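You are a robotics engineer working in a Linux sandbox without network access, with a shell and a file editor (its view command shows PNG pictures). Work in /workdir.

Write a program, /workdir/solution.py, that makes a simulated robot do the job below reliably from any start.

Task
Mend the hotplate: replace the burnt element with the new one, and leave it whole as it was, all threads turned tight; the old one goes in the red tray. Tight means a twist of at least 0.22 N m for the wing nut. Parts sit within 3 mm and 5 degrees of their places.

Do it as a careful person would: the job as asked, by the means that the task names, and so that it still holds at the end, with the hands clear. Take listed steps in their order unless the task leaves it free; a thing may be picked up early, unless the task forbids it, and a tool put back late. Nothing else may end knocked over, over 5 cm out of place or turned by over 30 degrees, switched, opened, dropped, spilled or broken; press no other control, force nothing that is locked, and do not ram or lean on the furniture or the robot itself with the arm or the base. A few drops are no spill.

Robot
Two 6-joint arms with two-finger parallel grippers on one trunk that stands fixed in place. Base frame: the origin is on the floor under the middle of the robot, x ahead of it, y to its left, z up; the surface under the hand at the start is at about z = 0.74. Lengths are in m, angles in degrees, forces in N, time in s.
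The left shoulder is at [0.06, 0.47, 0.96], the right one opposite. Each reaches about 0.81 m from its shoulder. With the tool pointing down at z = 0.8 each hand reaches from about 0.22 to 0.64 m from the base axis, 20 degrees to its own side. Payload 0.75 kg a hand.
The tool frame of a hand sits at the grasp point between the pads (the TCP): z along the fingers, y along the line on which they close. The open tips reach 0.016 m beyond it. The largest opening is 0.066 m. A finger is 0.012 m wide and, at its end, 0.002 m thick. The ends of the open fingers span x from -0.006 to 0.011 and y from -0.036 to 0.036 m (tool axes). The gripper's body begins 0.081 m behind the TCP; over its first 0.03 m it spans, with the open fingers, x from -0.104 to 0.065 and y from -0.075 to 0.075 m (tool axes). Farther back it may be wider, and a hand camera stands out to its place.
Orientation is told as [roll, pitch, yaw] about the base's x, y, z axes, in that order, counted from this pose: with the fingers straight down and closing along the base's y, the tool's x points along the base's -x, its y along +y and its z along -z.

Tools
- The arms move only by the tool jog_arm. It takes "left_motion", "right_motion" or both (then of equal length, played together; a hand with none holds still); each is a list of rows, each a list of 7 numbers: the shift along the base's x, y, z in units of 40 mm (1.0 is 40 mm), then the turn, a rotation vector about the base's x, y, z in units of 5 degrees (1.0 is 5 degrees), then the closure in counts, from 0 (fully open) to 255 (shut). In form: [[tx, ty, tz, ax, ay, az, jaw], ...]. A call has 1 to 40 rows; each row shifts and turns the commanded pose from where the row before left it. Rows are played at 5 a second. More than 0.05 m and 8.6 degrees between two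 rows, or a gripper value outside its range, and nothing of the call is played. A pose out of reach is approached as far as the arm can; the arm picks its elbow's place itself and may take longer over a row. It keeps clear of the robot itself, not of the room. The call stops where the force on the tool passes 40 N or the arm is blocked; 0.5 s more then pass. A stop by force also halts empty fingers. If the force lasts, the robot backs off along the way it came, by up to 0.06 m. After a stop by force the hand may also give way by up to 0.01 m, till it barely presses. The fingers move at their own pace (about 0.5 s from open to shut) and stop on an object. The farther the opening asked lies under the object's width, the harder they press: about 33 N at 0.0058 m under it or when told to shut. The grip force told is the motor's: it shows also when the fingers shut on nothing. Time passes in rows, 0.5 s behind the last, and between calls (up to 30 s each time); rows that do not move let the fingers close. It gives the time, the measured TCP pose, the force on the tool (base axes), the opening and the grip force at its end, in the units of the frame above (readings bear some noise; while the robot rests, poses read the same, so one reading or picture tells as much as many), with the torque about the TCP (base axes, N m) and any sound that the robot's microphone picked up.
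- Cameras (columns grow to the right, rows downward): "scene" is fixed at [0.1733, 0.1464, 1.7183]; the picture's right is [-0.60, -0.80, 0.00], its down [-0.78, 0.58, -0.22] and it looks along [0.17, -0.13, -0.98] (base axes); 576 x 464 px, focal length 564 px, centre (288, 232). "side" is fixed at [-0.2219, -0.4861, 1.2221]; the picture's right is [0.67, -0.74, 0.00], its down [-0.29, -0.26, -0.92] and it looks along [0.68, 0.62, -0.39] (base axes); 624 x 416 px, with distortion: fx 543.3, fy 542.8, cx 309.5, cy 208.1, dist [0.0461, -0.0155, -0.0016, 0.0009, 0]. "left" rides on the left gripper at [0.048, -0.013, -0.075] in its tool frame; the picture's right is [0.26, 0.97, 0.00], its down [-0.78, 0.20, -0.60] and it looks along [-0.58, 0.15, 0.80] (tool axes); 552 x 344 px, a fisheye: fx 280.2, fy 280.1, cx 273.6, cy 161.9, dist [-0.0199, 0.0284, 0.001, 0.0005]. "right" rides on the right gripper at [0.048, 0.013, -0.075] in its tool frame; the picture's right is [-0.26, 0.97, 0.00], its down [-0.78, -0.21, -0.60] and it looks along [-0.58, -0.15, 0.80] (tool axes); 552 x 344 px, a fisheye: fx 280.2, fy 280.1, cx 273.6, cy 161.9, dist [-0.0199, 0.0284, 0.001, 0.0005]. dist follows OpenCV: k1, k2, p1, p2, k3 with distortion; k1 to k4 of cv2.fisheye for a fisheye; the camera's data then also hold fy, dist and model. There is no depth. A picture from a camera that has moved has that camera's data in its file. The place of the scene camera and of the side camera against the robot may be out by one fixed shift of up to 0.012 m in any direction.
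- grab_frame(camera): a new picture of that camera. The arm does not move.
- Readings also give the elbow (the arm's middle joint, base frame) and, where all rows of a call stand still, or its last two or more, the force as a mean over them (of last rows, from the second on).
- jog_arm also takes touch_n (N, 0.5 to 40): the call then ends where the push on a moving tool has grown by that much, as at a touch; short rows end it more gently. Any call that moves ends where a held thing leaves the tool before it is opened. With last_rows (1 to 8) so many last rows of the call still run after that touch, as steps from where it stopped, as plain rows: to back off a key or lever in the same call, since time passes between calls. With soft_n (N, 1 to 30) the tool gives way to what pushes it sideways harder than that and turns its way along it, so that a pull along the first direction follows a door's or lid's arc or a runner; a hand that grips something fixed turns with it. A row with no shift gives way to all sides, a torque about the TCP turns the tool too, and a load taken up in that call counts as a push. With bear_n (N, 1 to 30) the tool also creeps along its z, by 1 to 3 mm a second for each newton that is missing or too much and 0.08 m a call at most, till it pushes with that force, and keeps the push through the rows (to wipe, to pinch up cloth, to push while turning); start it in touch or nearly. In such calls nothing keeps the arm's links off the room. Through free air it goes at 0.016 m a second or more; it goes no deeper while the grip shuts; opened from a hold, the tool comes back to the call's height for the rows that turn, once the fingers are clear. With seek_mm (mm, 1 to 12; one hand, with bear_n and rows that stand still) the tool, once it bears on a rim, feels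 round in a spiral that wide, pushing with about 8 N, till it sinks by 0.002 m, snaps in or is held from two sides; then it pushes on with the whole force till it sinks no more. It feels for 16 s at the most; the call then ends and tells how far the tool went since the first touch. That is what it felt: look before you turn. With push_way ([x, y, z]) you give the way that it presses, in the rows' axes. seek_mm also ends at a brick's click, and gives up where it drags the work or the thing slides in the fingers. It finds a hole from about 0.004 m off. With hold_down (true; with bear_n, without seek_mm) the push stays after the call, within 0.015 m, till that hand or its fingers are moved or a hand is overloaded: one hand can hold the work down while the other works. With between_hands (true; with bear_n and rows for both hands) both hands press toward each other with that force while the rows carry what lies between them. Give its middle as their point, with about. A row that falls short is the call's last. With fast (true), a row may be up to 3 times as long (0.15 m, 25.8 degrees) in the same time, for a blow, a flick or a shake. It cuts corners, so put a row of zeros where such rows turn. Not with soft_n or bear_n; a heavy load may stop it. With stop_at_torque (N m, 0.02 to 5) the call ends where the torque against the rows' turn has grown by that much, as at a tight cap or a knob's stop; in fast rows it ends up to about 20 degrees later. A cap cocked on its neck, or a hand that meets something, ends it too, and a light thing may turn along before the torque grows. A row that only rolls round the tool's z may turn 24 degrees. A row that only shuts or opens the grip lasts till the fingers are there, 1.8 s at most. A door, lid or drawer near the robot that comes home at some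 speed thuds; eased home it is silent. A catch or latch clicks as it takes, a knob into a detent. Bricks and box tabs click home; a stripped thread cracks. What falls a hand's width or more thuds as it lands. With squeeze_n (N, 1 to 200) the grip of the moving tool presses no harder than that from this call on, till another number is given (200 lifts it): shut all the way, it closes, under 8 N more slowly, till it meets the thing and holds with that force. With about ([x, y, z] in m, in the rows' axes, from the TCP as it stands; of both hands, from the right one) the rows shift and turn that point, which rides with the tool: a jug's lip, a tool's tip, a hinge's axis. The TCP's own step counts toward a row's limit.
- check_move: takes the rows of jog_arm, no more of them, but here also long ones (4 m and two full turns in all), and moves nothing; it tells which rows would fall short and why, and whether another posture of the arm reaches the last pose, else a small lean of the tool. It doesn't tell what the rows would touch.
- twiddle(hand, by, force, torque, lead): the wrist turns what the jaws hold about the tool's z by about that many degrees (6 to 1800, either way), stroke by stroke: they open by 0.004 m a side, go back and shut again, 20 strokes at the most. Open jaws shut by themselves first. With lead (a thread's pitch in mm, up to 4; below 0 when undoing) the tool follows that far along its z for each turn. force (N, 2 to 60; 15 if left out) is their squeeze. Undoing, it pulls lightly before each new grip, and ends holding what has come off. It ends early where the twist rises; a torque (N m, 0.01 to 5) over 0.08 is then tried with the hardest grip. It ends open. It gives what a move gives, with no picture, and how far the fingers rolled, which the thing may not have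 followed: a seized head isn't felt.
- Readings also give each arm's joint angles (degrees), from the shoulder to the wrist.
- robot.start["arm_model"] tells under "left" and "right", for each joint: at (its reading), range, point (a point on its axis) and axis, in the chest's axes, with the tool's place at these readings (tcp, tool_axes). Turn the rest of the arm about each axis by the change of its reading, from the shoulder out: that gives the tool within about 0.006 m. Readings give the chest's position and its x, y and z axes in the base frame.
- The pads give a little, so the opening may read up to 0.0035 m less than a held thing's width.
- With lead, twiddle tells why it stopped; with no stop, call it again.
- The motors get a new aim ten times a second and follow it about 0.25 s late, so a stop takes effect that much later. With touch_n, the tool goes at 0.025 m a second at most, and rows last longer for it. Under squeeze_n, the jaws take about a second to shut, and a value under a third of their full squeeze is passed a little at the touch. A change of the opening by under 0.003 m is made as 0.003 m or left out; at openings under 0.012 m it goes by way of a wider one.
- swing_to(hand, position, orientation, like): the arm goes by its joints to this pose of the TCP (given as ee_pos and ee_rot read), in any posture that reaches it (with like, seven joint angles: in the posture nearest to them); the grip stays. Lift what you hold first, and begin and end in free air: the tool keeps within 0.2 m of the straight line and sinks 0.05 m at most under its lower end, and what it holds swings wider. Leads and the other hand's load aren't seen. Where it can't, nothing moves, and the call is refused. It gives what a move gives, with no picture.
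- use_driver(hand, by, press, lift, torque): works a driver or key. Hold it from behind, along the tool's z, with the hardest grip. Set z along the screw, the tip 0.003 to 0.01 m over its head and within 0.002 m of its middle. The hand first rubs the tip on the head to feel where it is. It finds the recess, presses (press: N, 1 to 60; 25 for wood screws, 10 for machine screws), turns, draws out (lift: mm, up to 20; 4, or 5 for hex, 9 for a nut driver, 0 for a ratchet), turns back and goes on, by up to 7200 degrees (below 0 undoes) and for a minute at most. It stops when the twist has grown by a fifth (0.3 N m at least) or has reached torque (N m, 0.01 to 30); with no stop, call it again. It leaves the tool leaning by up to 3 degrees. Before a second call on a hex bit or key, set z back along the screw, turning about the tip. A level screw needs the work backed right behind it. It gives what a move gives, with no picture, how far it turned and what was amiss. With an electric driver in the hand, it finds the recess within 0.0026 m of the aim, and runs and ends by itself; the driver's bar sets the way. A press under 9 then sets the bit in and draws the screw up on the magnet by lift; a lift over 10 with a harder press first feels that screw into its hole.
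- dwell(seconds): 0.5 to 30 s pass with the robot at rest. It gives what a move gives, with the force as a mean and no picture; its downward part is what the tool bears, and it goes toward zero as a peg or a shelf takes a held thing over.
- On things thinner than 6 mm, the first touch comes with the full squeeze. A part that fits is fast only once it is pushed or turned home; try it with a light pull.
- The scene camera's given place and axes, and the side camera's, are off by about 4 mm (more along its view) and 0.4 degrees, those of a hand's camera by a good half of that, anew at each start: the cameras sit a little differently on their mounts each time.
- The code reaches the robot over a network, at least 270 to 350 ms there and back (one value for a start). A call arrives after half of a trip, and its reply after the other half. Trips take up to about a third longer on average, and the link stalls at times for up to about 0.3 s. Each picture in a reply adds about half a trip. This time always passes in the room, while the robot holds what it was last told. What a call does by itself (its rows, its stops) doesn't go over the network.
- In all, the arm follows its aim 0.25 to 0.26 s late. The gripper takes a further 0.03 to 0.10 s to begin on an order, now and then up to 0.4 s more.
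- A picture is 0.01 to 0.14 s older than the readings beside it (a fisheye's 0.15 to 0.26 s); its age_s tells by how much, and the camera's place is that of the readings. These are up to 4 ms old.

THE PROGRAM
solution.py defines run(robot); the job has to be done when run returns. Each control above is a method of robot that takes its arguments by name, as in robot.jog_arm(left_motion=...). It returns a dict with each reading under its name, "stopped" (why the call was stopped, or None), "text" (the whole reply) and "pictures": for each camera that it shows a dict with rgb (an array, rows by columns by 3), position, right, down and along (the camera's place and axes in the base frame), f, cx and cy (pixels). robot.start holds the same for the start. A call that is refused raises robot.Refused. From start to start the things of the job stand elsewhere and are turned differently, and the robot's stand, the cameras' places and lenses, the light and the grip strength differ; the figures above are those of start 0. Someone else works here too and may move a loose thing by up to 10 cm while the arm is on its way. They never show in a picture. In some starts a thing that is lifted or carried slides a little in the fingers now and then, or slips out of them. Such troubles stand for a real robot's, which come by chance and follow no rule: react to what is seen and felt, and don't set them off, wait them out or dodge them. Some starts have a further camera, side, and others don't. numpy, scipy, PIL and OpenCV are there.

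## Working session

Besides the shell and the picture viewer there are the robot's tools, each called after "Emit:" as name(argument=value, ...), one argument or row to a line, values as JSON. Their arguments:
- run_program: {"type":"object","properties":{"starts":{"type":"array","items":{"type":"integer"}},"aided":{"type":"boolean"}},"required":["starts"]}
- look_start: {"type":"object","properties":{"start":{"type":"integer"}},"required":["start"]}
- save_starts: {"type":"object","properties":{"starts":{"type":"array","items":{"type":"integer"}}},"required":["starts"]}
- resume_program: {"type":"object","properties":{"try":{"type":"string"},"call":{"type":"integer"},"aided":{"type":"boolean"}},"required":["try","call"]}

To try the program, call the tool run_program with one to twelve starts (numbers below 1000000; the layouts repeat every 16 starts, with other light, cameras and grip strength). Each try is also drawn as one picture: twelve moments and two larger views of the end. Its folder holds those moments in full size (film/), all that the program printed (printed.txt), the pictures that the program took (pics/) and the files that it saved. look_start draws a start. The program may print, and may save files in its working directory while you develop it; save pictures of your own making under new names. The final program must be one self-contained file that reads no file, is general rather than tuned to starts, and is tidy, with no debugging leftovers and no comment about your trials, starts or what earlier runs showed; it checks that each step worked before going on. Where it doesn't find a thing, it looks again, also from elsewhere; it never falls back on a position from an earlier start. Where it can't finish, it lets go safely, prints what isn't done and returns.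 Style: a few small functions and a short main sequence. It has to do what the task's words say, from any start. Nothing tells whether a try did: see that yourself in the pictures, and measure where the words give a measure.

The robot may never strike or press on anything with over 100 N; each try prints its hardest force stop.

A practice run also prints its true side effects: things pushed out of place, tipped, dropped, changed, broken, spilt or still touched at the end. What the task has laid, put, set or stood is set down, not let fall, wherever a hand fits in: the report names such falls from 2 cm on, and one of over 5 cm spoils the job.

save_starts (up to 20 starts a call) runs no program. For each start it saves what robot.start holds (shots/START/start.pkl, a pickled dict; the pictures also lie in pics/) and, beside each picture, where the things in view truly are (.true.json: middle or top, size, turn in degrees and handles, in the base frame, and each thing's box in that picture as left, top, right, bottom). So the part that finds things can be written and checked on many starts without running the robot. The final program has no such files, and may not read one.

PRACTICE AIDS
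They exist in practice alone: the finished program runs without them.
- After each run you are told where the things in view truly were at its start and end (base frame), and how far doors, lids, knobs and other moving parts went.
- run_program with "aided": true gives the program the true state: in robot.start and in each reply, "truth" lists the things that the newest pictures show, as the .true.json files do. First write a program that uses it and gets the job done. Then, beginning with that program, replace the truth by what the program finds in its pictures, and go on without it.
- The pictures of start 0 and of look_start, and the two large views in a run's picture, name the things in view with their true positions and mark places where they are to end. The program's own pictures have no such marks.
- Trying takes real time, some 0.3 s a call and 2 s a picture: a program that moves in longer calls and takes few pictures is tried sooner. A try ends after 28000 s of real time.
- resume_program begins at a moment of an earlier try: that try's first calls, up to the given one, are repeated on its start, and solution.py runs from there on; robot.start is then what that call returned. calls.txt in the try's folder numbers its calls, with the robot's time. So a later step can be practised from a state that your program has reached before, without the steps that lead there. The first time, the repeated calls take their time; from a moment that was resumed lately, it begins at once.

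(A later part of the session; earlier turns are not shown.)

```bash
cd /workdir && cat src/f_bench.py
```

```text
# ---------------------------------------------------------------- what is where

VANTAGE = at(50 * MM, 0, -140 * MM)  # the tool frame, seen from a point that its camera is to see well
IN_HAND = [3 * MM, 0.6 * MM, 3 * MM, 2, 7, 3]  # how far off things may be: along and about their own axes
ON_SEAT = [0.8 * MM, 0.8 * MM, 2 * MM, 1, 1, 10]
STANDING = [8 * MM, 8 * MM, 0.3 * MM, 0.2, 0.2, 6]
LYING = [8 * MM, 8 * MM, 4 * MM, 5, 5, 8]


class Bench:
    """The things and the hands, and the ways of seeing where the things are."""

    def __init__(self, robot):
        self.robot, self.hands = robot, (Hand(robot, 'left'), Hand(robot, 'right'))
        self.base, self.tray, self.board = Thing('hotplate', BASE), Thing('tray', TRAY, 180), Thing('board', BOARD)
        self.cover = Thing('cover', COVER, 180, COVER_GRIPS, 21 * MM)
        self.burnt = Thing('burnt element', BURNT, 360, ELEMENT_GRIPS, 13 * MM, 30)
        self.new = Thing('new element', NEW, 360, ELEMENT_GRIPS, 13 * MM, 28)
        self.nuts = [Thing(f'{side} wing nut', NUT, 180, NUT_GRIPS, 12 * MM) for side in ('left', 'right')]
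        self.parts = [self.burnt, self.new, self.cover, *self.nuts]
        for part, seat in zip(self.parts, [at()] * 3 + [at(0, y, COVER_TOP) for y in STUD_Y]):
            part.seat = seat
            if part is not self.new:
                part.on, part.local = self.base, seat
        self.leaflet = Thing('leaflet', LEAFLET_ROOM)
        self.leaflet.on, self.leaflet.local = self.board, at()

    def things(self, *but):
        """The things whose places are known."""
        return [thing for thing in (self.board, self.base, self.tray, *self.parts)
                if thing not in but and thing.place is not None]

    def relief(self, margin, *but):
        return Relief([self.leaflet] * (self.board.place is not None) + self.things(*but), margin)

    def holder(self, thing):
        return thing.on if thing.on in self.hands else None

    def lies_free(self, thing):
        """Whether a thing lies on the board, clear of the hotplate."""
        return thing.on is None and np.abs(carry(inv(self.base.place) @ thing.place, thing.shape.sketch)[:, :2]
                                           / (0.14, 0.105)).max(axis=1).min() > 1

    def in_tray(self, thing):
        points = carry(inv(self.tray.place) @ thing.place, thing.shape.sketch)
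        return thing.on is None and (np.abs(points) < (0.108, 0.066, 0.046)).all()

    def guesses(self, thing, view, camera):
        """Poses to try for a thing, the likeliest first, each with how far off it may be."""
        if thing is self.board:
            yield from ((place, STANDING) for place in (self.base.place, self.tray.place @ inv(TRAY_ON_BOARD)))
            return
        if thing.on is self.base:
            turns = (0, 30, -30, 60, -60, 90) if thing in self.nuts else (0,)
            yield from ((thing.place @ at(yaw=turn), ON_SEAT) for turn in turns)
        elif thing.place is not None:
            yield thing.place, LYING if thing.grips else STANDING
        ground = self.relief(0, thing)
        twins = [part for part in self.things(thing) if thing.grips and part.grips is thing.grips]
        for place in search(view, camera, thing.shape, thing.lying, thing.period):
            if thing.place is not None and abs(wrap(yaw_of(place) - yaw_of(thing.place))) > thing.period / 2:
                place = place @ at(yaw=180)
            if not any(np.linalg.norm(gap(place, twin.place)[:2]) < 15 * MM for twin in twins):
                yield (ground.rested(thing.shape, place), LYING) if thing.grips else (place, STANDING)

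    def find(self, thing, view, camera, blockers=()):
        """Looks for a thing that no hand holds; returns whether it was found."""
        others = [*blockers, *seen_by(camera, [other for other in self.things(thing) if other.on is not thing])]
        found = best_fit(Fit(view, [(thing.shape, camera @ place)], others, camera @ place, spread, reaches)
                         for place, spread in self.guesses(thing, view, camera) for reaches in (NARROW, WIDE))
        if not found or found.merit < 0.42 and thing is not self.board:
            return False
        self.record(thing, inv(camera) @ found.motion @ found.pivot)
        return True

    def record(self, thing, place):
        """Notes a thing's place; a part that is on its seat rides with the hotplate."""
        thing.set(place, None)
        if thing.seat is not None:
            off = inv(self.base.place @ thing.seat) @ place
            if thing in self.nuts and np.linalg.norm(off[:2, 3]) < 4 * MM and -6 * MM < off[2, 3] < 15 * MM:
                thing.on, thing.local = self.base, thing.seat @ at(z=off[2, 3], yaw=yaw_of(off))
            elif np.linalg.norm(off[:2, 3]) < 4 * MM and off[2, 3] < thing.depth and abs(yaw_of(off)) < 6:
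                thing.set(place, self.base)

    def find_in_hand(self, hand, view):
        """Sees how the load lies in the fingers; returns whether it was found."""
        load, pads = hand.load, hand.place @ inv(PAD)
        slides = [at()] + [pose((x, 0, z), (0, turn, 0)) for x, z, turn in
                           ((0, 0, 12), (0, 0, -12), (0, 6 * MM, 0), (5 * MM, 0, 0), (-5 * MM, 0, 0))]
        others = hand.fingers() + seen_by(hand.camera, self.things(load))
        found = best_fit(Fit(view, seen_by(hand.camera @ pads @ slide @ inv(pads), [load]), others,
                             hand.camera @ pads @ slide, IN_HAND, reaches)
                         for slide in slides for reaches in (NARROW, WIDE))
        if found.merit > 0.42:
            load.set(inv(hand.camera) @ found.motion @ found.pivot @ inv(pads) @ load.place, hand)
        return found.merit > 0.42

    def landmark(self, point):
        return min(self.base, self.tray, key=lambda thing: np.linalg.norm(thing.place[:3, 3] - point))

    def look(self, hand, thing=None):
        """Takes a picture from a hand, to see where the hand is and then where the thing is."""
        view, mark = hand.picture(), self.landmark(hand.place[:3, 3])
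        if not hand.calibrated and not hand.load:
            hand.calibrate(view)
        marks = [mark] + [self.cover] * (self.cover.on is mark and self.cover is not thing)
        if not hand.located:
            places = search(view, hand.camera, mark.shape, mark.lying, mark.period)
            hand.locate(view, marks, self.things(*marks), [gap(place, mark.place)[:2] for place in places])
            if not hand.located:
                raise Trouble(f'the {hand.side} camera does not see the {mark.name}')
        if hand.load is not self.cover and np.linalg.norm(gap(mark.place, hand.place)[:2]) < 0.24:
            found = hand.locate(view, marks, self.things(*marks))
            if found.count > 150 and found.share < 0.4:
                raise Trouble(f'the {mark.name} is not where it was')
        if thing and not (self.find_in_hand(hand, view) if thing is hand.load
                          else self.find(thing, view, hand.camera, hand.fingers())):
            raise Trouble(f'the {hand.side} camera does not see the {thing.name}')

    def sights(self):
        """Pictures of the bench: from the fixed cameras with the arms out of the way, and then from the hands."""
        self.park(*self.hands)
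        for name in ('scene', 'side'):
            if name in self.robot.start['pictures']:
                view = View(self.robot.grab_frame(camera=name)['pictures'][name])
                yield view, inv(view.told), []
        for hand in self.hands:
            for x, share in [] if hand.load else [(0.42, 0.8), (0.42, 0.4), (0.38, 0.0)]:
                self.travel(hand, hand.arm.facing(np.array([x, share * hand.arm.shoulder[1], BOARD_TOP + 0.05]),
                                                  VANTAGE))
                view = hand.picture()
                yield view, hand.camera, hand.fingers()
            self.park(hand)

    def survey(self):
        """Finds everything that is neither held nor on its seat."""
        missing = [self.base, self.tray, self.board] + [part for part in self.parts if part.on is None]
        for sight in self.sights():
            for thing in list(missing):
                ready = thing in (self.base, self.tray) or self.base not in missing and self.tray not in missing
                if ready and self.find(thing, *sight):
                    missing.remove(thing)
            if not missing:
                return
        raise Trouble('no camera sees the ' + ' or the '.join(thing.name for thing in missing))

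    def travel(self, hand, goal):
        """Takes a hand, with its load, up, over everything on the way, and down to goal."""
        if goal is not hand.home:
            self.park(*(other for other in self.hands if other is not hand))
        points = gripper_points(float(hand['grip_width']))
        if hand.load:
            points = np.vstack([points, carry(hand.load.local, hand.load.shape.sketch)])
        path = np.array([hand.place] + hand.arm.line(hand.place, goal, 0.01))
        height = np.max(path[:, 2, 3] + self.relief(12 * MM, hand.load).dip(carry_each(path, points))) + 16 * MM
        rise = hand.arm.at_height(hand.place, height)
        if not hand.in_step and rise[2, 3] > hand.place[2, 3]:
            hand.go(rise, pace=0.015)
        hand.get_in_step()
        if height > goal[2, 3]:
            hand.go(rise, hand.arm.at_height(goal, height))
            hand.go(goal, pace=0.012)
        else:
            hand.go(rise, goal)

    def park(self, *hands):
        for hand in hands:
            if not near(hand.place, hand.home, 0.05, 20):
                self.travel(hand, hand.home)

    def inspect(self, hand, thing):
        """Has a hand see a thing from above; first the hand finds out where it is itself, if it hasn't yet."""
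        if not hand.load:
            hand.grip(FULL_WIDTH)
        middle = carry(thing.place, thing.shape.sketch.mean(axis=0))
        if not hand.located:
            self.travel(hand, hand.arm.facing(raised(self.landmark(middle).place, 0.06)[:3, 3], VANTAGE))
            self.look(hand)
        self.travel(hand, hand.arm.facing(middle, VANTAGE))
        self.look(hand, thing)
```

```bash
cd /workdir && cat src/g_move.py src/h_job.py dev/trace.py dev/log.py dev/build.py
```

```text
# ---------------------------------------------------------------- moving things

SPARE = 18 * MM  # how much wider than a thing the fingers open
Leg = namedtuple('Leg', 'hand grip place last')


def free_spots(bench, thing, margin):
    """The poses in which a thing would lie on the bare board."""
    spots = np.array([bench.board.place @ at(x, y, -BOARD_TOP, yaw) @ thing.lying
                      for x in np.arange(-0.19, 0.12, 0.02) for y in np.arange(-0.41, 0.42, 0.02)
                      for yaw in range(0, thing.period, 15)])
    relief = bench.relief(margin, thing)
    return spots[relief.read(relief.bare, carry_each(spots, thing.shape.sketch)).all(axis=1)]


def strains(options, places, relief, seated):
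    """How awkward each hand and grip is with the thing at each place; infinite if out of reach or blocked."""
    table = []
    for hand, grip in options:
        tools = places @ grip.tool
        strain = hand.arm.strain(tools) + grip.bother * (2.5 if seated else 0.3)
        within = np.isfinite(strain)
        dip = relief.dip(carry_each(tools[within], gripper_points(grip.width + SPARE)))
        strain[within] += np.where(dip < 4 * MM, (np.maximum(dip + 2 * MM, 0) / (1.5 * MM)) ** 2, np.inf)
        table.append(strain)
    return np.array(table)


def plan(bench, thing, goals, onto, dislike):
    """The first leg of the best way for a thing to one of the goals: straight there, or by a free spot."""
    relief, holder = bench.relief(3 * MM, thing), bench.holder(thing)
    options = [(hand, grip) for hand in bench.hands for grip in thing.grips]
    start = strains(options, thing.place[None], relief, thing.on is bench.base)
    if holder:
        options.append((holder, holder.hold._replace(tool=inv(thing.local))))
        start = np.append(start + np.inf, [[0]], axis=0)
    end = strains(options, goals, relief, onto is bench.base) + dislike
    direct = start + end
    best, last, places = direct, True, goals
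    if direct.min() > 6:
        spots = free_spots(bench, thing, 12 * MM)
        between = strains(options, spots, relief, False)
        relayed = start + between + (between + end.min(axis=1, keepdims=True)).min(axis=0) + 6
        if relayed.min(initial=np.inf) < direct.min():
            best, last, places = relayed, False, spots
    if not np.isfinite(best.min()):
        raise Trouble(f'no hand can bring the {thing.name} to its place')
    option, place = np.unravel_index(best.argmin(), best.shape)
    return Leg(*options[option], places[place], last)


def take(bench, hand, thing, grip):
    """Grips a thing and lifts it clear; returns False if it turned out to lie elsewhere."""
    planned = thing.place
    hand.grip(grip.width + SPARE)
    bench.travel(hand, thing.place @ grip.tool @ at(z=-40 * MM))
    bench.look(hand, thing)
    if not near(thing.place, planned, 15 * MM, 12):
        return False
    hand.go(thing.place @ grip.tool @ at(z=-6 * MM), pace=0.008)
    bench.look(hand, thing)
    if not near(thing.place @ grip.tool, hand.place, 15 * MM, 12):
        raise Trouble(f'the {thing.name} has moved')
    hand.settle(thing.place @ grip.tool, 0.7 * MM)
    if abs(hand.grip(0) - grip.width) > 3 * MM:
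        raise Trouble(f'the fingers missed the {thing.name}')
    was_on, hand.load, hand.hold = thing.on, thing, grip
    thing.set(thing.place, hand)
    if was_on is bench.base and hand.force(raised(hand.place, thing.depth), thing.effort) > 3 * MM:
        hand.ease()
        hand.let_go(was_on)
        raise Trouble(f'the {thing.name} does not come off')
    hand.go(hand.arm.at_height(hand.place, hand.place[2, 3] + 15 * MM), pace=0.006)
    bench.look(hand, thing)
    return True


def put(bench, hand, place, onto):
    """Sets the load down at a place, or presses it onto its seat there, and lets go."""
    thing, seat = hand.load, onto is bench.base
    depth, effort, within = (thing.depth, thing.effort, 0.5 * MM) if seat else (2 * MM, 5, 1.5 * MM)

    def tool(height):
        return raised(place, height) @ inv(thing.local)

    bench.travel(hand, hand.arm.at_height(tool(0), tool(depth + 22 * MM)[2, 3]))
    bench.look(hand, thing)
    hand.go(tool(depth + 5 * MM), pace=0.006)
    bench.look(hand, thing)
    hand.settle(tool(depth + 3 * MM), within)
    if hand.force(tool(-5 * MM), effort) > 8 * MM and seat:
        hand.go(tool(depth + 8 * MM), pace=0.006)
        raise Trouble(f'the {thing.name} does not go onto its seat')
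    hand.ease()
    hand.let_go(None)
    bench.record(thing, place)
    hand.grip(hand.hold.width + SPARE)
    hand.go(hand.arm.at_height(hand.place, hand.place[2, 3] + 35 * MM), pace=0.008)
    bench.look(hand, thing)


def move(bench, thing, goals, onto=None, dislike=0.0):
    """Brings a thing to one of the goals, which are poses on another thing or in the base frame."""
    def next_leg():
        return plan(bench, thing, onto.place @ goals if onto else goals, onto, dislike)

    for _ in range(5):
        leg = next_leg()
        if not bench.holder(thing):
            if np.linalg.norm(gap(leg.hand.place, thing.place @ leg.grip.tool)[:3]) > 0.05:
                bench.inspect(leg.hand, thing)
                leg = next_leg()
            if not take(bench, leg.hand, thing, leg.grip):
                continue
        put(bench, leg.hand, leg.place, onto if leg.last else None)
        if leg.last:
            return
    raise Trouble(f'the {thing.name} does not get to its place')


def set_aside(bench, thing):
    """Lays a thing on the board, close by but away from the middle, where the hands pass things to each other."""
    spots = free_spots(bench, thing, 28 * MM)
    middles = carry_each(spots, thing.shape.sketch).mean(axis=1)
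    way = np.linalg.norm(middles - thing.place[:3, 3], axis=1)
    move(bench, thing, spots, dislike=12 * way + 60 * np.maximum(0, 0.24 - np.abs(middles[:, 1])))


# ---------------------------------------------------------------- turning nuts

HUB_WIDTH, WINGS_CLEAR = 14.5 * MM, 52 * MM
TIGHT = 0.55  # N m as read, which includes the wrist's own friction


def around(hand, nut, roll=0.0):
    """The tool pose with the finger tips beside a nut's hub."""
    return hand.arm.facing(carry(nut.place, (0, 0, 11.5 * MM)), PAD) @ at(yaw=-roll)


def reach_for(bench, nut):
    """Brings the nearer hand down around a nut on its stud."""
    hand = min(bench.hands, key=lambda hand: np.linalg.norm(hand.arm.shoulder - nut.place[:3, 3]))
    if not near(hand.place, around(hand, nut), 0.06, 90):
        bench.inspect(hand, nut)
    hand.grip(WINGS_CLEAR)
    bench.travel(hand, around(hand, nut) @ at(z=-35 * MM))
    bench.look(hand, nut)
    hand.go(around(hand, nut), pace=0.008)
    return hand


def half_turn(bench, hand, nut, sense, pace=22, **options):
    """Grips a nut's hub across its wings and turns it up (1) or down (-1); returns whether that was stopped."""
    bench.look(hand, nut)
    if nut.on is not bench.base:
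        raise Trouble(f'the {nut.name} is not on its stud')
    across = yaw_of(nut.place) + 90 - yaw_of(around(hand, nut) @ DOWN)
    start = wrap(across + 45 * sense, 180) - 45 * sense
    angle = 90 * sense - start
    hand.play(hand.rolls(start), rest=0)
    hand.settle(around(hand, nut, start), 0.8 * MM)
    if abs(hand.grip(0) - HUB_WIDTH) > 4 * MM:
        raise Trouble(f'the fingers missed the {nut.name}')
    rise = PITCH * angle / 360
    starting = sense < 0 and nut.local[2, 3] > THREAD_TOP - PITCH
    if hand.play(hand.rolls(angle, pace, rise - 3 * MM * starting), **options):
        return True
    nut.local = nut.local @ at(z=min(rise, THREAD_TOP - nut.local[2, 3]), yaw=angle)
    hand.play([WINGS_CLEAR, None, *hand.rolls(-90 * sense)])
    return False


def unscrew(bench, nut):
    hand, spare = reach_for(bench, nut), 4
    for _ in range(22):
        if half_turn(bench, hand, nut, 1):
            raise Trouble(f'the {nut.name} does not turn')
        spare -= nut.local[2, 3] > THREAD_TOP - 0.6 * MM
        if not spare:
            break


def tighten(hand):
    """Turns on in small steps till the twist is there; returns whether it got there."""
    for _ in range(20):
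        if hand.play(hand.rolls(-3)):
            break
        if hand['moment'][2] > TIGHT:
            return True
    return False


def screw_down(bench, nut):
    hand = reach_for(bench, nut)
    for _ in range(24):
        if half_turn(bench, hand, nut, -1, 22 if nut.local[2, 3] > COVER_TOP + 2.2 * MM else 8, stop_at_torque=0.2):
            break
    tight = hand['grip_width'] < WINGS_CLEAR / 2 and tighten(hand)
    nut.local = nut.local @ at(yaw=yaw_of(hand.place @ DOWN) + 90 - yaw_of(nut.place))
    hand.grip(WINGS_CLEAR)
    hand.go(around(hand, nut) @ at(z=-25 * MM), pace=0.008)
    bench.look(hand, nut)
    if not tight or nut.on is not bench.base or nut.local[2, 3] > COVER_TOP + 2 * MM:
        raise Trouble(f'the {nut.name} is not tight on the cover')


# ---------------------------------------------------------------- the job

def take_off(bench, part):
    if part in bench.nuts and part.on is bench.base:
        unscrew(bench, part)
    if not bench.lies_free(part):
        set_aside(bench, part)


def discard(bench, element):
    goals = np.array([at(x * MM, 0, 4 * MM - BOARD_TOP, yaw) @ at(31 * MM) @ element.lying
                      for x in (0, -12, 12) for yaw in (0, 180)])
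    if not bench.in_tray(element):
        move(bench, element, goals, bench.tray, np.repeat([0, 1, 1], 2))
    if not bench.in_tray(element):
        raise Trouble(f'the {element.name} does not lie in the tray')


def put_in(bench, part):
    move(bench, part, part.seat[None], bench.base)
    if part.on is not bench.base or not near(part.local, part.seat, 2.5 * MM, 3):
        raise Trouble(f'the {part.name} does not sit right')


def screw_on(bench, nut):
    if nut.on is not bench.base:
        start = raised(nut.seat, THREAD_TOP - COVER_TOP)
        move(bench, nut, np.array([start @ at(yaw=yaw) for yaw in range(0, 180, 15)]), bench.base)
    screw_down(bench, nut)


def back_off(bench):
    """Opens the hands that hold nothing and lifts them off the work."""
    for hand in bench.hands:
        if not near(hand.place, hand.home, 0.05, 20):
            if not hand.load:
                hand.grip(max(WINGS_CLEAR, float(hand['grip_width'])))
            hand.go(hand.arm.at_height(hand.place, hand.place[2, 3] + 30 * MM), pace=0.008)


def attempt(bench, step, thing, tries=6):
    """Does a step; after trouble it takes a fresh look at the bench and tries again."""
    for number in range(tries):
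        try:
            if number or bench.new.place is None:
                back_off(bench)
                bench.survey()
            step(bench, thing)
            return True
        except Trouble as trouble:
            print(f'Trouble: {trouble}.')
    return False


def finish(bench):
    """Sets down whatever is still held and takes the hands clear."""
    for hand in bench.hands:
        if hand.load:
            attempt(bench, set_aside, hand.load, 2)
    for _ in range(3):
        try:
            back_off(bench)
            return bench.park(*bench.hands)
        except Trouble as trouble:
            print(f'Trouble: {trouble}.')


def job(bench):
    return ([(take_off, part) for part in (*bench.nuts, bench.cover)] + [(discard, bench.burnt)]
            + [(put_in, part) for part in (bench.new, bench.cover)] + [(screw_on, nut) for nut in bench.nuts])


def run(robot):
    bench = Bench(robot)
    steps = job(bench)
    while steps and attempt(bench, *steps[0]):
        steps.pop(0)
    finish(bench)
    for step, thing in steps:
        print(f'Not done: {step.__name__.replace("_", " ")} the {thing.name}.')


# ---- development only: trace
import time as _time
_T0=_time.time()
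def _wrap(owner, name, after, before=None):
    f = owner[name] if isinstance(owner, dict) else getattr(owner, name)
    def g(*a, **k):
        st = before(*a, **k) if before else None
        r = f(*a, **k); after(st, r, *a, **k); return r
    g.__name__ = name
    if isinstance(owner, dict): owner[name] = g
    else: setattr(owner, name, g)
_B = [None]; _FITS = []
def _H():
    b = _B[0]; return b.base.place if b and b.base.place is not None else np.eye(4)
def _tr(name):
    r = getattr(_B[0].robot, 'last', {}); key = {'cover': 'plate cover', 'tray': 'red tray', 'board': 'repair board'}.get(name, 'wing nut' if 'nut' in name else name)
    return ' TRUE ' + str([(t.get('centre'), t['yaw'], t.get('tilt')) for t in r.get('truth', []) if t['name'] == key]) if 'truth' in r else ''
def _bf(fits, good=0.7, _f=best_fit):
    n = [0]
    def count():
        for x in fits: n[0] += 1; yield x
    r = _f(count(), good); _FITS.append(f'{r.share:.2f}/{r.count}/n{n[0]}' if r else 'none'); return r
best_fit = _bf
def _d(a, b): return f1(gap(a, b) * ([1000] * 3 + [1] * 3)) if b is not None else '-'
def _n(): r = _B[0].robot; return r.base + len(r.log)
_wrap(Hand, 'locate', lambda st, r, h, v, marks, *a: print(f'     #{_n()} loc {h.side} {marks[0].name} {_FITS[-1]} d {_d(h.place, st)}'), lambda h, *a: h.place)
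_wrap(Hand, 'calibrate', lambda st, r, h, v: print('     calibrated', h.side, h.calibrated, _d(h.mount, h.told_mount)))
_wrap(Bench, 'find', lambda st, r, b, t, *a: print(f'     #{_n()} find {t.name} {r} {_FITS[-1]} d {_d(t.place, st) if r else ""} at {pp(inv(_H()) @ t.place) if r and t is not b.base else pp(t.place) if r else ""} on {getattr(t.on, "name", None)}{_tr(t.name)}'), lambda b, t, *a: t.place)
_wrap(Bench, 'find_in_hand', lambda st, r, b, h, v: print(f'     #{_n()} held {h.load.name} {r} {_FITS[-1]} off {_d(inv(PAD @ inv(PAD)) @ PAD @ h.load.local @ h.hold.tool @ inv(PAD), at())} at {pp(inv(_H()) @ h.load.place)}{_tr(h.load.name)}'))
_wrap(Hand, 'settle', lambda st, r, h, goal, *a: show(h, f'settled {len(h.robot.log) - st} miss {_d(goal, h.place)}', _H()), lambda h, *a: len(h.robot.log))
_wrap(Hand, 'force', lambda st, r, h, *a: show(h, f'forced {len(h.robot.log) - st} left {r * 1000:.1f}', _H()), lambda h, *a: len(h.robot.log))
_wrap(Hand, 'go', lambda st, r, h, *a, **k: show(h, f'{h.side} go miss {_d(a[-1], h.place)}', _H()))
_wrap(Hand, 'grip', lambda st, r, h, w: show(h, 'gripped', _H()) if not w else None)
_wrap(Hand, 'play', lambda st, r, h, *a, **k: (show(h, 'stroke' if k.get('stop_at_torque') else 'STOP', _H()), extra(h.reply) if r else 0) if r or k.get('stop_at_torque') else None)
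_wrap(globals(), 'tighten', lambda st, r, h: show(h, f'tightened {r} in {len(h.robot.log) - st}', _H()), lambda h: len(h.robot.log))
_wrap(globals(), 'plan', lambda st, r, b, t, *a: print(f'  plan {t.name} {r.hand.side} w{r.grip.width * 1000:.0f} bother {r.grip.bother:.1f} from {pp(inv(_H()) @ t.place @ r.grip.tool)} to {pp(inv(_H()) @ r.place @ r.grip.tool)} last {r.last} {_time.process_time() - st:.1f}s'), lambda *a: _time.process_time())
def _att(bench, step, thing, *a, _f=attempt):
    if not a: checkpoint(bench.robot, f'{len(_STEPS)}', (bench, len(_STEPS))); _STEPS.append(0)
    print(f'== {step.__name__} {thing.name}  real {_time.time() - _T0:.0f}s cpu {_time.process_time():.0f}s'); return _f(bench, step, thing, *a)
attempt = _att; _STEPS = []
RESUME = None; UPTO = None
def run(robot, _run=run):
    robot = Logged(robot)
    global Bench, job
    B, J = Bench, job
    first = 0
    if RESUME: _B[0], first = restore(robot, RESUME); _STEPS.extend([0] * first)
    else: _B[0] = B(robot)
    job = lambda b: J(b)[first:UPTO]
    try:
        b = _B[0]; steps = job(b)
        while steps and attempt(b, *steps[0]): steps.pop(0)
        finish(b); print('LEFT UNDONE', [(s.__name__, t.name) for s, t in steps], f'real {_time.time() - _T0:.0f}s cpu {_time.process_time():.0f}s')
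    finally: robot.save()


# ---- development only: keeps every call and reply, and checkpoints
import pickle as _pickle, os as _os
class Logged:
    def __init__(s, robot):
        s._r = robot; s.start = robot.start; s.Refused = robot.Refused; s.log = []; s.base = 0
    def __getattr__(s, name):
        f = getattr(s._r, name)
        def call(**kw):
            r = f(**kw)
            s.log.append((name, kw, {k: v for k, v in r.items() if k != 'pictures'})); s.last = r
            return r
        return call
    def save(s, extra=None):
        _pickle.dump((s.log, {k: v for k, v in s.start.items() if k != 'pictures'}, extra), open('log.pkl', 'wb'))
np.set_printoptions(precision=2, suppress=True, linewidth=250)
def f1(a): return ' '.join(f'{x:.1f}' for x in np.ravel(a))
def f2(a): return ' '.join(f'{x:.2f}' for x in np.ravel(a))
def pp(T): 
    z=T[:3,2]*np.sign(T[2,2]); return f"({f1(T[:3,3]*1000)} | lean {f1(np.degrees(z[:2]))} yaw {yaw_of(T if T[2,2]>0 else T@DOWN):.1f})"
def show(h, tag='', frame=np.eye(4)):
    r = h.reply
    print(f"[{r.get('t')} #{h.robot.base+len(h.robot.log)}] {tag} {pp(inv(frame)@h.place)} F {f1(h['contact_force'])} M {f2(h['moment'])} w {h['grip_width']*1000:.1f} q6 {h['joint angles'][6]}", r['stopped'] or '')
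def extra(r):
    keep = [l for l in r['text'].split('\n') if not l.startswith(('left_', 'right_', 'chest', 't:', 'right joints'))]
    print('   TEXT', keep)
def truth(r, *names):
    print('   TRUTH', [(t['name'], t.get('centre'), t['yaw'], t.get('tilt')) for t in r.get('truth', []) if t['name'] in names])
class _P(_pickle.Pickler):
    def persistent_id(s, o):
        if isinstance(o, Logged): return 'robot'
        if isinstance(o, Shape) or o is ELEMENT_GRIPS or o is NUT_GRIPS or o is COVER_GRIPS or isinstance(o, type) and globals().get(o.__name__) is o:
            return next(k for k, v in globals().items() if v is o)
class _U(_pickle.Unpickler):
    def persistent_load(s, k): return s.robot if k == 'robot' else globals()[k]
def checkpoint(robot, tag, state):
    n = robot.base + len(robot.log)
    _P(open(f'ck_{tag}.pkl', 'wb')).dump((n, state)); print(f'== checkpoint {tag} at call {n}')
def restore(robot, path):
    u = _U(open(path, 'rb')); u.robot = robot
    robot.base, state = u.load(); return state
import sys,glob
# build.py [extra files...]: src + extras -> solution.py
s=''.join(open(f).read() for f in sorted(glob.glob('/workdir/src/*.py')) if not any(f.endswith(a[1:]) for a in sys.argv[1:] if a[0]=='-'))
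for f in sys.argv[1:]:
    if f[0]!='-': s+='\n'+open(f).read()
open('/workdir/solution.py','w').write(s)
compile(s,'solution.py','exec')
```

```bash
cd /workdir && python3 dev/build.py dev/log.py dev/trace.py && cat /tmp/t6.py | head -60 && head -40 /tmp/o.txt
```

```text
import sys,time; sys.path.insert(0,'/workdir/dev')
from lib import *
import cv2, numpy as np, json, pickle
g=load('*.py'); exec(open('dev/log.py').read(),g); globals().update(g)
class R: pass
for s in range(16):
    r=R(); r.start=pickle.load(open(f'shots/{s}/start.pkl','rb'))
    T={t['name']:t for t in json.load(open(f'shots/{s}/pics/000_scene.true.json'))['things']}
    b=Bench(r); c=T['repair board']['centre']; H=at(c[0]+.04,c[1],.752)
    b.base.set(H,None); b.board.set(H,None); b.tray.set(H@TRAY_ON_BOARD,None)
    n=T['new element']; p=at(*n['centre'][:2],.8,n['yaw']+90)@at(.031)
    b.new.set(b.relief(0,b.new).rested(NEW,p),None); print('layout',s,'new',pp(inv(H)@b.new.place),'tilt',round(tilt_of(b.new.place)),n['tilt'])
    def fake(bench,thing,goals,onto=None,dislike=0.):
        for k in range(4):
            t=time.time(); leg=plan(bench,thing,onto.place@goals if onto else goals,onto,dislike)
            print(f'   {thing.name[:9]} {leg.hand.side} w{leg.grip.width*1000:.0f} b{leg.grip.bother:.1f} {pp(inv(H)@thing.place@leg.grip.tool)} -> {pp(inv(H)@leg.place@leg.grip.tool)} {time.time()-t:.1f}s')
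            bench.record(thing,leg.place)
            if leg.last: return
    g['move']=fake; g['screw_down']=lambda b,n:None
    def uns(b,n): n.local=raised(n.seat,.0077)@at(yaw=yaw_of(min(b.hands,key=lambda h:np.linalg.norm(h.arm.shoulder-n.place[:3,3])).arm.facing(n.place[:3,3],PAD)@DOWN))
    g['unscrew']=uns
    for step,th in job(b):
        try: step(b,th)
        except Trouble as e: print('   TROUBLE',e)
layout 0 new (13.5 -211.6 -14.3 | lean 0.0 0.0 yaw 10.0) tilt 0 0
   left wing left w37 b0.0 (-0.0 68.0 72.7 | lean -0.0 0.0 yaw -34.0) -> (10.0 150.0 22.0 | lean -0.0 -0.0 yaw 0.0) 0.3s
   right win left w37 b0.0 (-0.0 -68.0 72.7 | lean -0.0 0.0 yaw -47.3) -> (-50.0 150.0 22.0 | lean -0.0 -0.0 yaw 0.0) 0.2s
   cover left w27 b0.0 (-0.0 0.0 69.0 | lean -0.0 -0.0 yaw 0.0) -> (-10.0 290.0 31.0 | lean -0.0 -0.0 yaw 0.0) 0.1s
   burnt ele left w37 b0.0 (-102.5 0.0 50.0 | lean -0.0 -0.0 yaw 0.0) -> (-176.2 -247.7 32.1 | lean 1.2 4.6 yaw 75.0) 0.3s
   burnt ele right w37 b0.2 (-176.3 -248.3 32.1 | lean 0.2 0.7 yaw 75.0) -> (-90.7 -367.0 36.1 | lean 0.8 -0.0 yaw 0.0) 0.0s
   new eleme left w37 b0.0 (-87.4 -229.4 35.7 | lean -0.0 -0.0 yaw 10.0) -> (-102.5 0.0 50.0 | lean -0.0 -0.0 yaw 0.0) 0.0s
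   cover left w27 b0.0 (-10.0 290.0 31.0 | lean -0.0 -0.0 yaw 0.0) -> (-0.0 0.0 69.0 | lean -0.0 -0.0 yaw 0.0) 0.0s
   left wing left w37 b0.0 (10.0 150.0 22.0 | lean -0.0 -0.0 yaw 0.0) -> (-0.0 68.0 72.7 | lean -0.0 -0.0 yaw 0.0) 0.0s
   right win left w37 b0.0 (-50.0 150.0 22.0 | lean -0.0 -0.0 yaw 0.0) -> (-0.0 -68.0 72.7 | lean -0.0 -0.0 yaw 0.0) 0.0s
layout 1 new (30.0 -220.0 -14.3 | lean 0.0 0.0 yaw 0.0) tilt 0 0
   left wing left w37 b0.0 (-0.0 68.0 72.7 | lean -0.0 0.0 yaw -39.5) -> (10.0 150.0 22.0 | lean -0.0 -0.0 yaw 0.0) 0.3s
   right win left w37 b0.0 (-0.0 -68.0 72.7 | lean -0.0 0.0 yaw -51.0) -> (-50.0 150.0 22.0 | lean -0.0 -0.0 yaw 0.0) 0.2s
   cover left w27 b0.0 (-0.0 0.0 69.0 | lean -0.0 -0.0 yaw 0.0) -> (-10.0 290.0 31.0 | lean -0.0 -0.0 yaw 0.0) 0.1s
   burnt ele left w37 b0.0 (-102.5 0.0 50.0 | lean -0.0 -0.0 yaw 0.0) -> (-180.6 -62.4 32.1 | lean 2.4 -4.1 yaw -60.0) 0.3s
   burnt ele right w37 b0.2 (-180.9 -61.9 32.1 | lean 0.4 -0.7 yaw -60.0) -> (-90.7 -367.0 36.1 | lean 0.8 -0.0 yaw 0.0) 0.0s
   new eleme right w37 b0.0 (-72.5 -220.0 35.7 | lean -0.0 -0.0 yaw 0.0) -> (-180.6 -142.4 32.1 | lean 2.4 -4.1 yaw -60.0) 0.3s
   new eleme left w37 b0.0 (-180.6 -142.4 32.1 | lean 2.4 -4.1 yaw -60.0) -> (-102.5 0.0 50.0 | lean -0.0 -0.0 yaw 0.0) 0.0s
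   cover left w27 b0.0 (-10.0 290.0 31.0 | lean -0.0 -0.0 yaw 0.0) -> (-0.0 0.0 69.0 | lean -0.0 -0.0 yaw 0.0) 0.0s
   left wing left w37 b0.0 (10.0 150.0 22.0 | lean -0.0 -0.0 yaw 0.0) -> (-0.0 68.0 72.7 | lean -0.0 -0.0 yaw 0.0) 0.0s
   right win left w37 b0.0 (-50.0 150.0 22.0 | lean -0.0 -0.0 yaw 0.0) -> (-0.0 -68.0 72.7 | lean -0.0 -0.0 yaw 0.0) 0.0s
layout 2 new (-5.2 -204.5 -14.3 | lean 0.0 0.0 yaw 16.0) tilt 0 0
   left wing left w37 b0.0 (-0.0 68.0 72.7 | lean -0.0 0.0 yaw -27.5) -> (10.0 150.0 22.0 | lean -0.0 -0.0 yaw 0.0) 0.3s
   right win left w37 b0.0 (-0.0 -68.0 72.7 | lean -0.0 0.0 yaw -43.0) -> (-170.0 10.0 22.0 | lean -0.0 -0.0 yaw 0.0) 0.2s
   cover left w27 b0.0 (-0.0 0.0 69.0 | lean -0.0 -0.0 yaw 0.0) -> (-70.0 250.0 31.0 | lean -0.0 -0.0 yaw 0.0) 0.1s
   burnt ele left w37 b0.0 (-102.5 0.0 50.0 | lean -0.0 -0.0 yaw 0.0) -> (-176.2 -247.7 32.1 | lean 1.2 4.6 yaw 75.0) 0.3s
   burnt ele right w37 b0.2 (-176.3 -248.3 32.1 | lean 0.2 0.7 yaw 75.0) -> (-90.7 -367.0 36.1 | lean 0.8 -0.0 yaw 0.0) 0.0s
   new eleme left w37 b0.0 (-103.7 -232.7 35.7 | lean -0.0 -0.0 yaw 16.0) -> (-102.5 0.0 50.0 | lean -0.0 -0.0 yaw 0.0) 0.0s
   cover left w27 b0.0 (-70.0 250.0 31.0 | lean -0.0 -0.0 yaw 0.0) -> (-0.0 0.0 69.0 | lean -0.0 -0.0 yaw 0.0) 0.0s
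   left wing left w37 b0.0 (10.0 150.0 22.0 | lean -0.0 -0.0 yaw 0.0) -> (-0.0 68.0 72.7 | lean -0.0 -0.0 yaw 0.0) 0.0s
   right win left w37 b0.0 (-170.0 10.0 22.0 | lean -0.0 -0.0 yaw 0.0) -> (-0.0 -68.0 72.7 | lean -0.0 -0.0 yaw 0.0) 0.0s
layout 3 new (30.0 -220.0 -14.3 | lean 0.0 0.0 yaw 0.0) tilt 0 0
   left wing left w37 b0.0 (-0.0 68.0 72.7 | lean -0.0 0.0 yaw -33.9) -> (10.0 150.0 22.0 | lean -0.0 -0.0 yaw 0.0) 0.3s
   right win left w37 b0.0 (-0.0 -68.0 72.7 | lean -0.0 0.0 yaw -47.3) -> (-50.0 150.0 22.0 | lean -0.0 -0.0 yaw 0.0) 0.3s
   cover left w27 b0.0 (-0.0 0.0 69.0 | lean -0.0 -0.0 yaw 0.0) -> (-10.0 290.0 31.0 | lean -0.0 -0.0 yaw 0.0) 0.1s
   burnt ele left w37 b0.0 (-102.5 0.0 50.0 | lean -0.0 -0.0 yaw 0.0) -> (-150.0 -128.9 32.1 | lean -0.0 -4.8 yaw -90.0) 0.3s
   burnt ele right w37 b3.2 (-150.0 -128.3 32.1 | lean 0.0 -0.8 yaw 90.0) -> (50.7 -367.0 36.1 | lean -0.8 -0.0 yaw -0.0) 0.0s
   new eleme left w37 b0.0 (-72.5 -220.0 35.7 | lean -0.0 -0.0 yaw 0.0) -> (-102.5 0.0 50.0 | lean -0.0 -0.0 yaw 0.0) 0.0s
   cover left w27 b0.0 (-10.0 290.0 31.0 | lean -0.0 -0.0 yaw 0.0) -> (-0.0 0.0 69.0 | lean -0.0 -0.0 yaw 0.0) 0.0s
   left wing left w37 b0.0 (10.0 150.0 22.0 | lean -0.0 -0.0 yaw 0.0) -> (-0.0 68.0 72.7 | lean -0.0 -0.0 yaw 0.0) 0.0s
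```

Emit:
run_program(
  starts=[0],
  aided=true,
)

```text
start 0: the program crashed; ended at 709 s after 384 calls; force stops 0; side effects: hot burnt is still touched; picture: runs/012_start0/film.png
truly, at the start (base frame, m): new element middle [0.373, -0.037, 0.774], turned -80.0 degrees; plate cover middle [0.39, 0.18, 0.808], turned -90.0 degrees; wing nut middle [0.39, 0.248, 0.806], turned -90.0 degrees; wing nut middle [0.39, 0.112, 0.806], turned -90.0 degrees; burnt element middle [0.359, 0.18, 0.788], turned -90.0 degrees; hot tray top [0.37, -0.187, 0.756], turned -90.0 degrees; hotplate middle [0.37, 0.18, 0.783], turned -90.0 degrees; repair board middle [0.35, 0.18, 0.754], turned -90.0 degrees; red tray middle [0.37, -0.187, 0.767], turned -90.0 degrees; hotplate leaflet middle [0.648, 0.064, 0.873], turned -91.0 degrees
truly, at the end (base frame, m): new element middle [0.374, -0.037, 0.774], turned -81.0 degrees; plate cover middle [0.349, 0.447, 0.769], turned -91.0 degrees; wing nut middle [0.388, 0.327, 0.763], turned -90.0 degrees; wing nut middle [0.228, 0.247, 0.763], turned 60.0 degrees; burnt element middle [0.345, 0.441, 0.921], turned -90.0 degrees; hot tray top [0.371, -0.187, 0.756], turned -90.0 degrees; hotplate middle [0.371, 0.18, 0.783], turned -90.0 degrees; repair board middle [0.351, 0.18, 0.754], turned -90.0 degrees; red tray middle [0.371, -0.187, 0.767], turned -90.0 degrees
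lean 0.2 -0.4 yaw -1.5) on None TRUE [([0.349, 0.447, 0.769], -91.0, 0)]
     #384 find left wing nut True 0.95/142/n1 d -0.1 -0.1 0.6 -0.2 -0.1 0.1 at (-2.1 147.5 2.2 | lean 3.3 -1.3 yaw 0.2) on None TRUE [([0.388, 0.327, 0.763], -90.0, 0), ([0.228, 0.247, 0.763], 60.0, 0)]
     #384 find right wing nut True 0.80/140/n1 d -0.0 -0.1 0.4 -0.2 0.0 -0.0 at (-160.8 67.4 2.2 | lean -12.2 5.6 yaw 149.0) on None TRUE [([0.388, 0.327, 0.763], -90.0, 0), ([0.228, 0.247, 0.763], 60.0, 0)]
Trouble: no hand can bring the burnt element to its place.
== set_aside burnt element  real 725s cpu 44s
Traceback (most recent call last):
  File "solution.py", line 1380, in run
    finish(b); print('LEFT UNDONE', [(s.__name__, t.name) for s, t in steps], f'real {_time.time() - _T0:.0f}s cpu {_time.process_time():.0f}s')
    ~~~~~~^^^
  File "solution.py", line 1260, in finish
    attempt(bench, set_aside, hand.load, 2)
    ~~~~~~~^^^^^^^^^^^^^^^^^^^^^^^^^^^^^^^^
  File "solution.py", line 1366, in _att
    print(f'== {step.__name__} {thing.name}  real {_time.time() - _T0:.0f}s cpu {_time.process_time():.0f}s'); return _f(bench, step, thing, *a)
                                                                                                                      ~~^^^^^^^^^^^^^^^^^^^^^^^^
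  File "solution.py", line 1249, in attempt
    step(bench, thing)
    ~~~~^^^^^^^^^^^^^^
  File "solution.py", line 1121, in set_aside
    move(bench, thing, spots, dislike=12 * way + 60 * np.maximum(0, 0.24 - np.abs(middles[:, 1])))
    ~~~~^^^^^^^^^^^^^^^^^^^^^^^^^^^^^^^^^^^^^^^^^^^^^^^^^^^^^^^^^^^^^^^^^^^^^^^^^^^^^^^^^^^^^^^^^^
  File "solution.py", line 1103, in move
    leg = next_leg()
  File "solution.py", line 1100, in next_leg
    return plan(bench, thing, onto.place @ goals if onto else goals, onto, dislike)
  File "solution.py", line 1335, in g
    r = f(*a, **k); after(st, r, *a, **k); return r
  File "solution.py", line 1035, in plan
    if direct.min() > 6:
       ~~~~~~~~~~^^
ValueError: zero-size array to reduction operation minimum which has no identity
```

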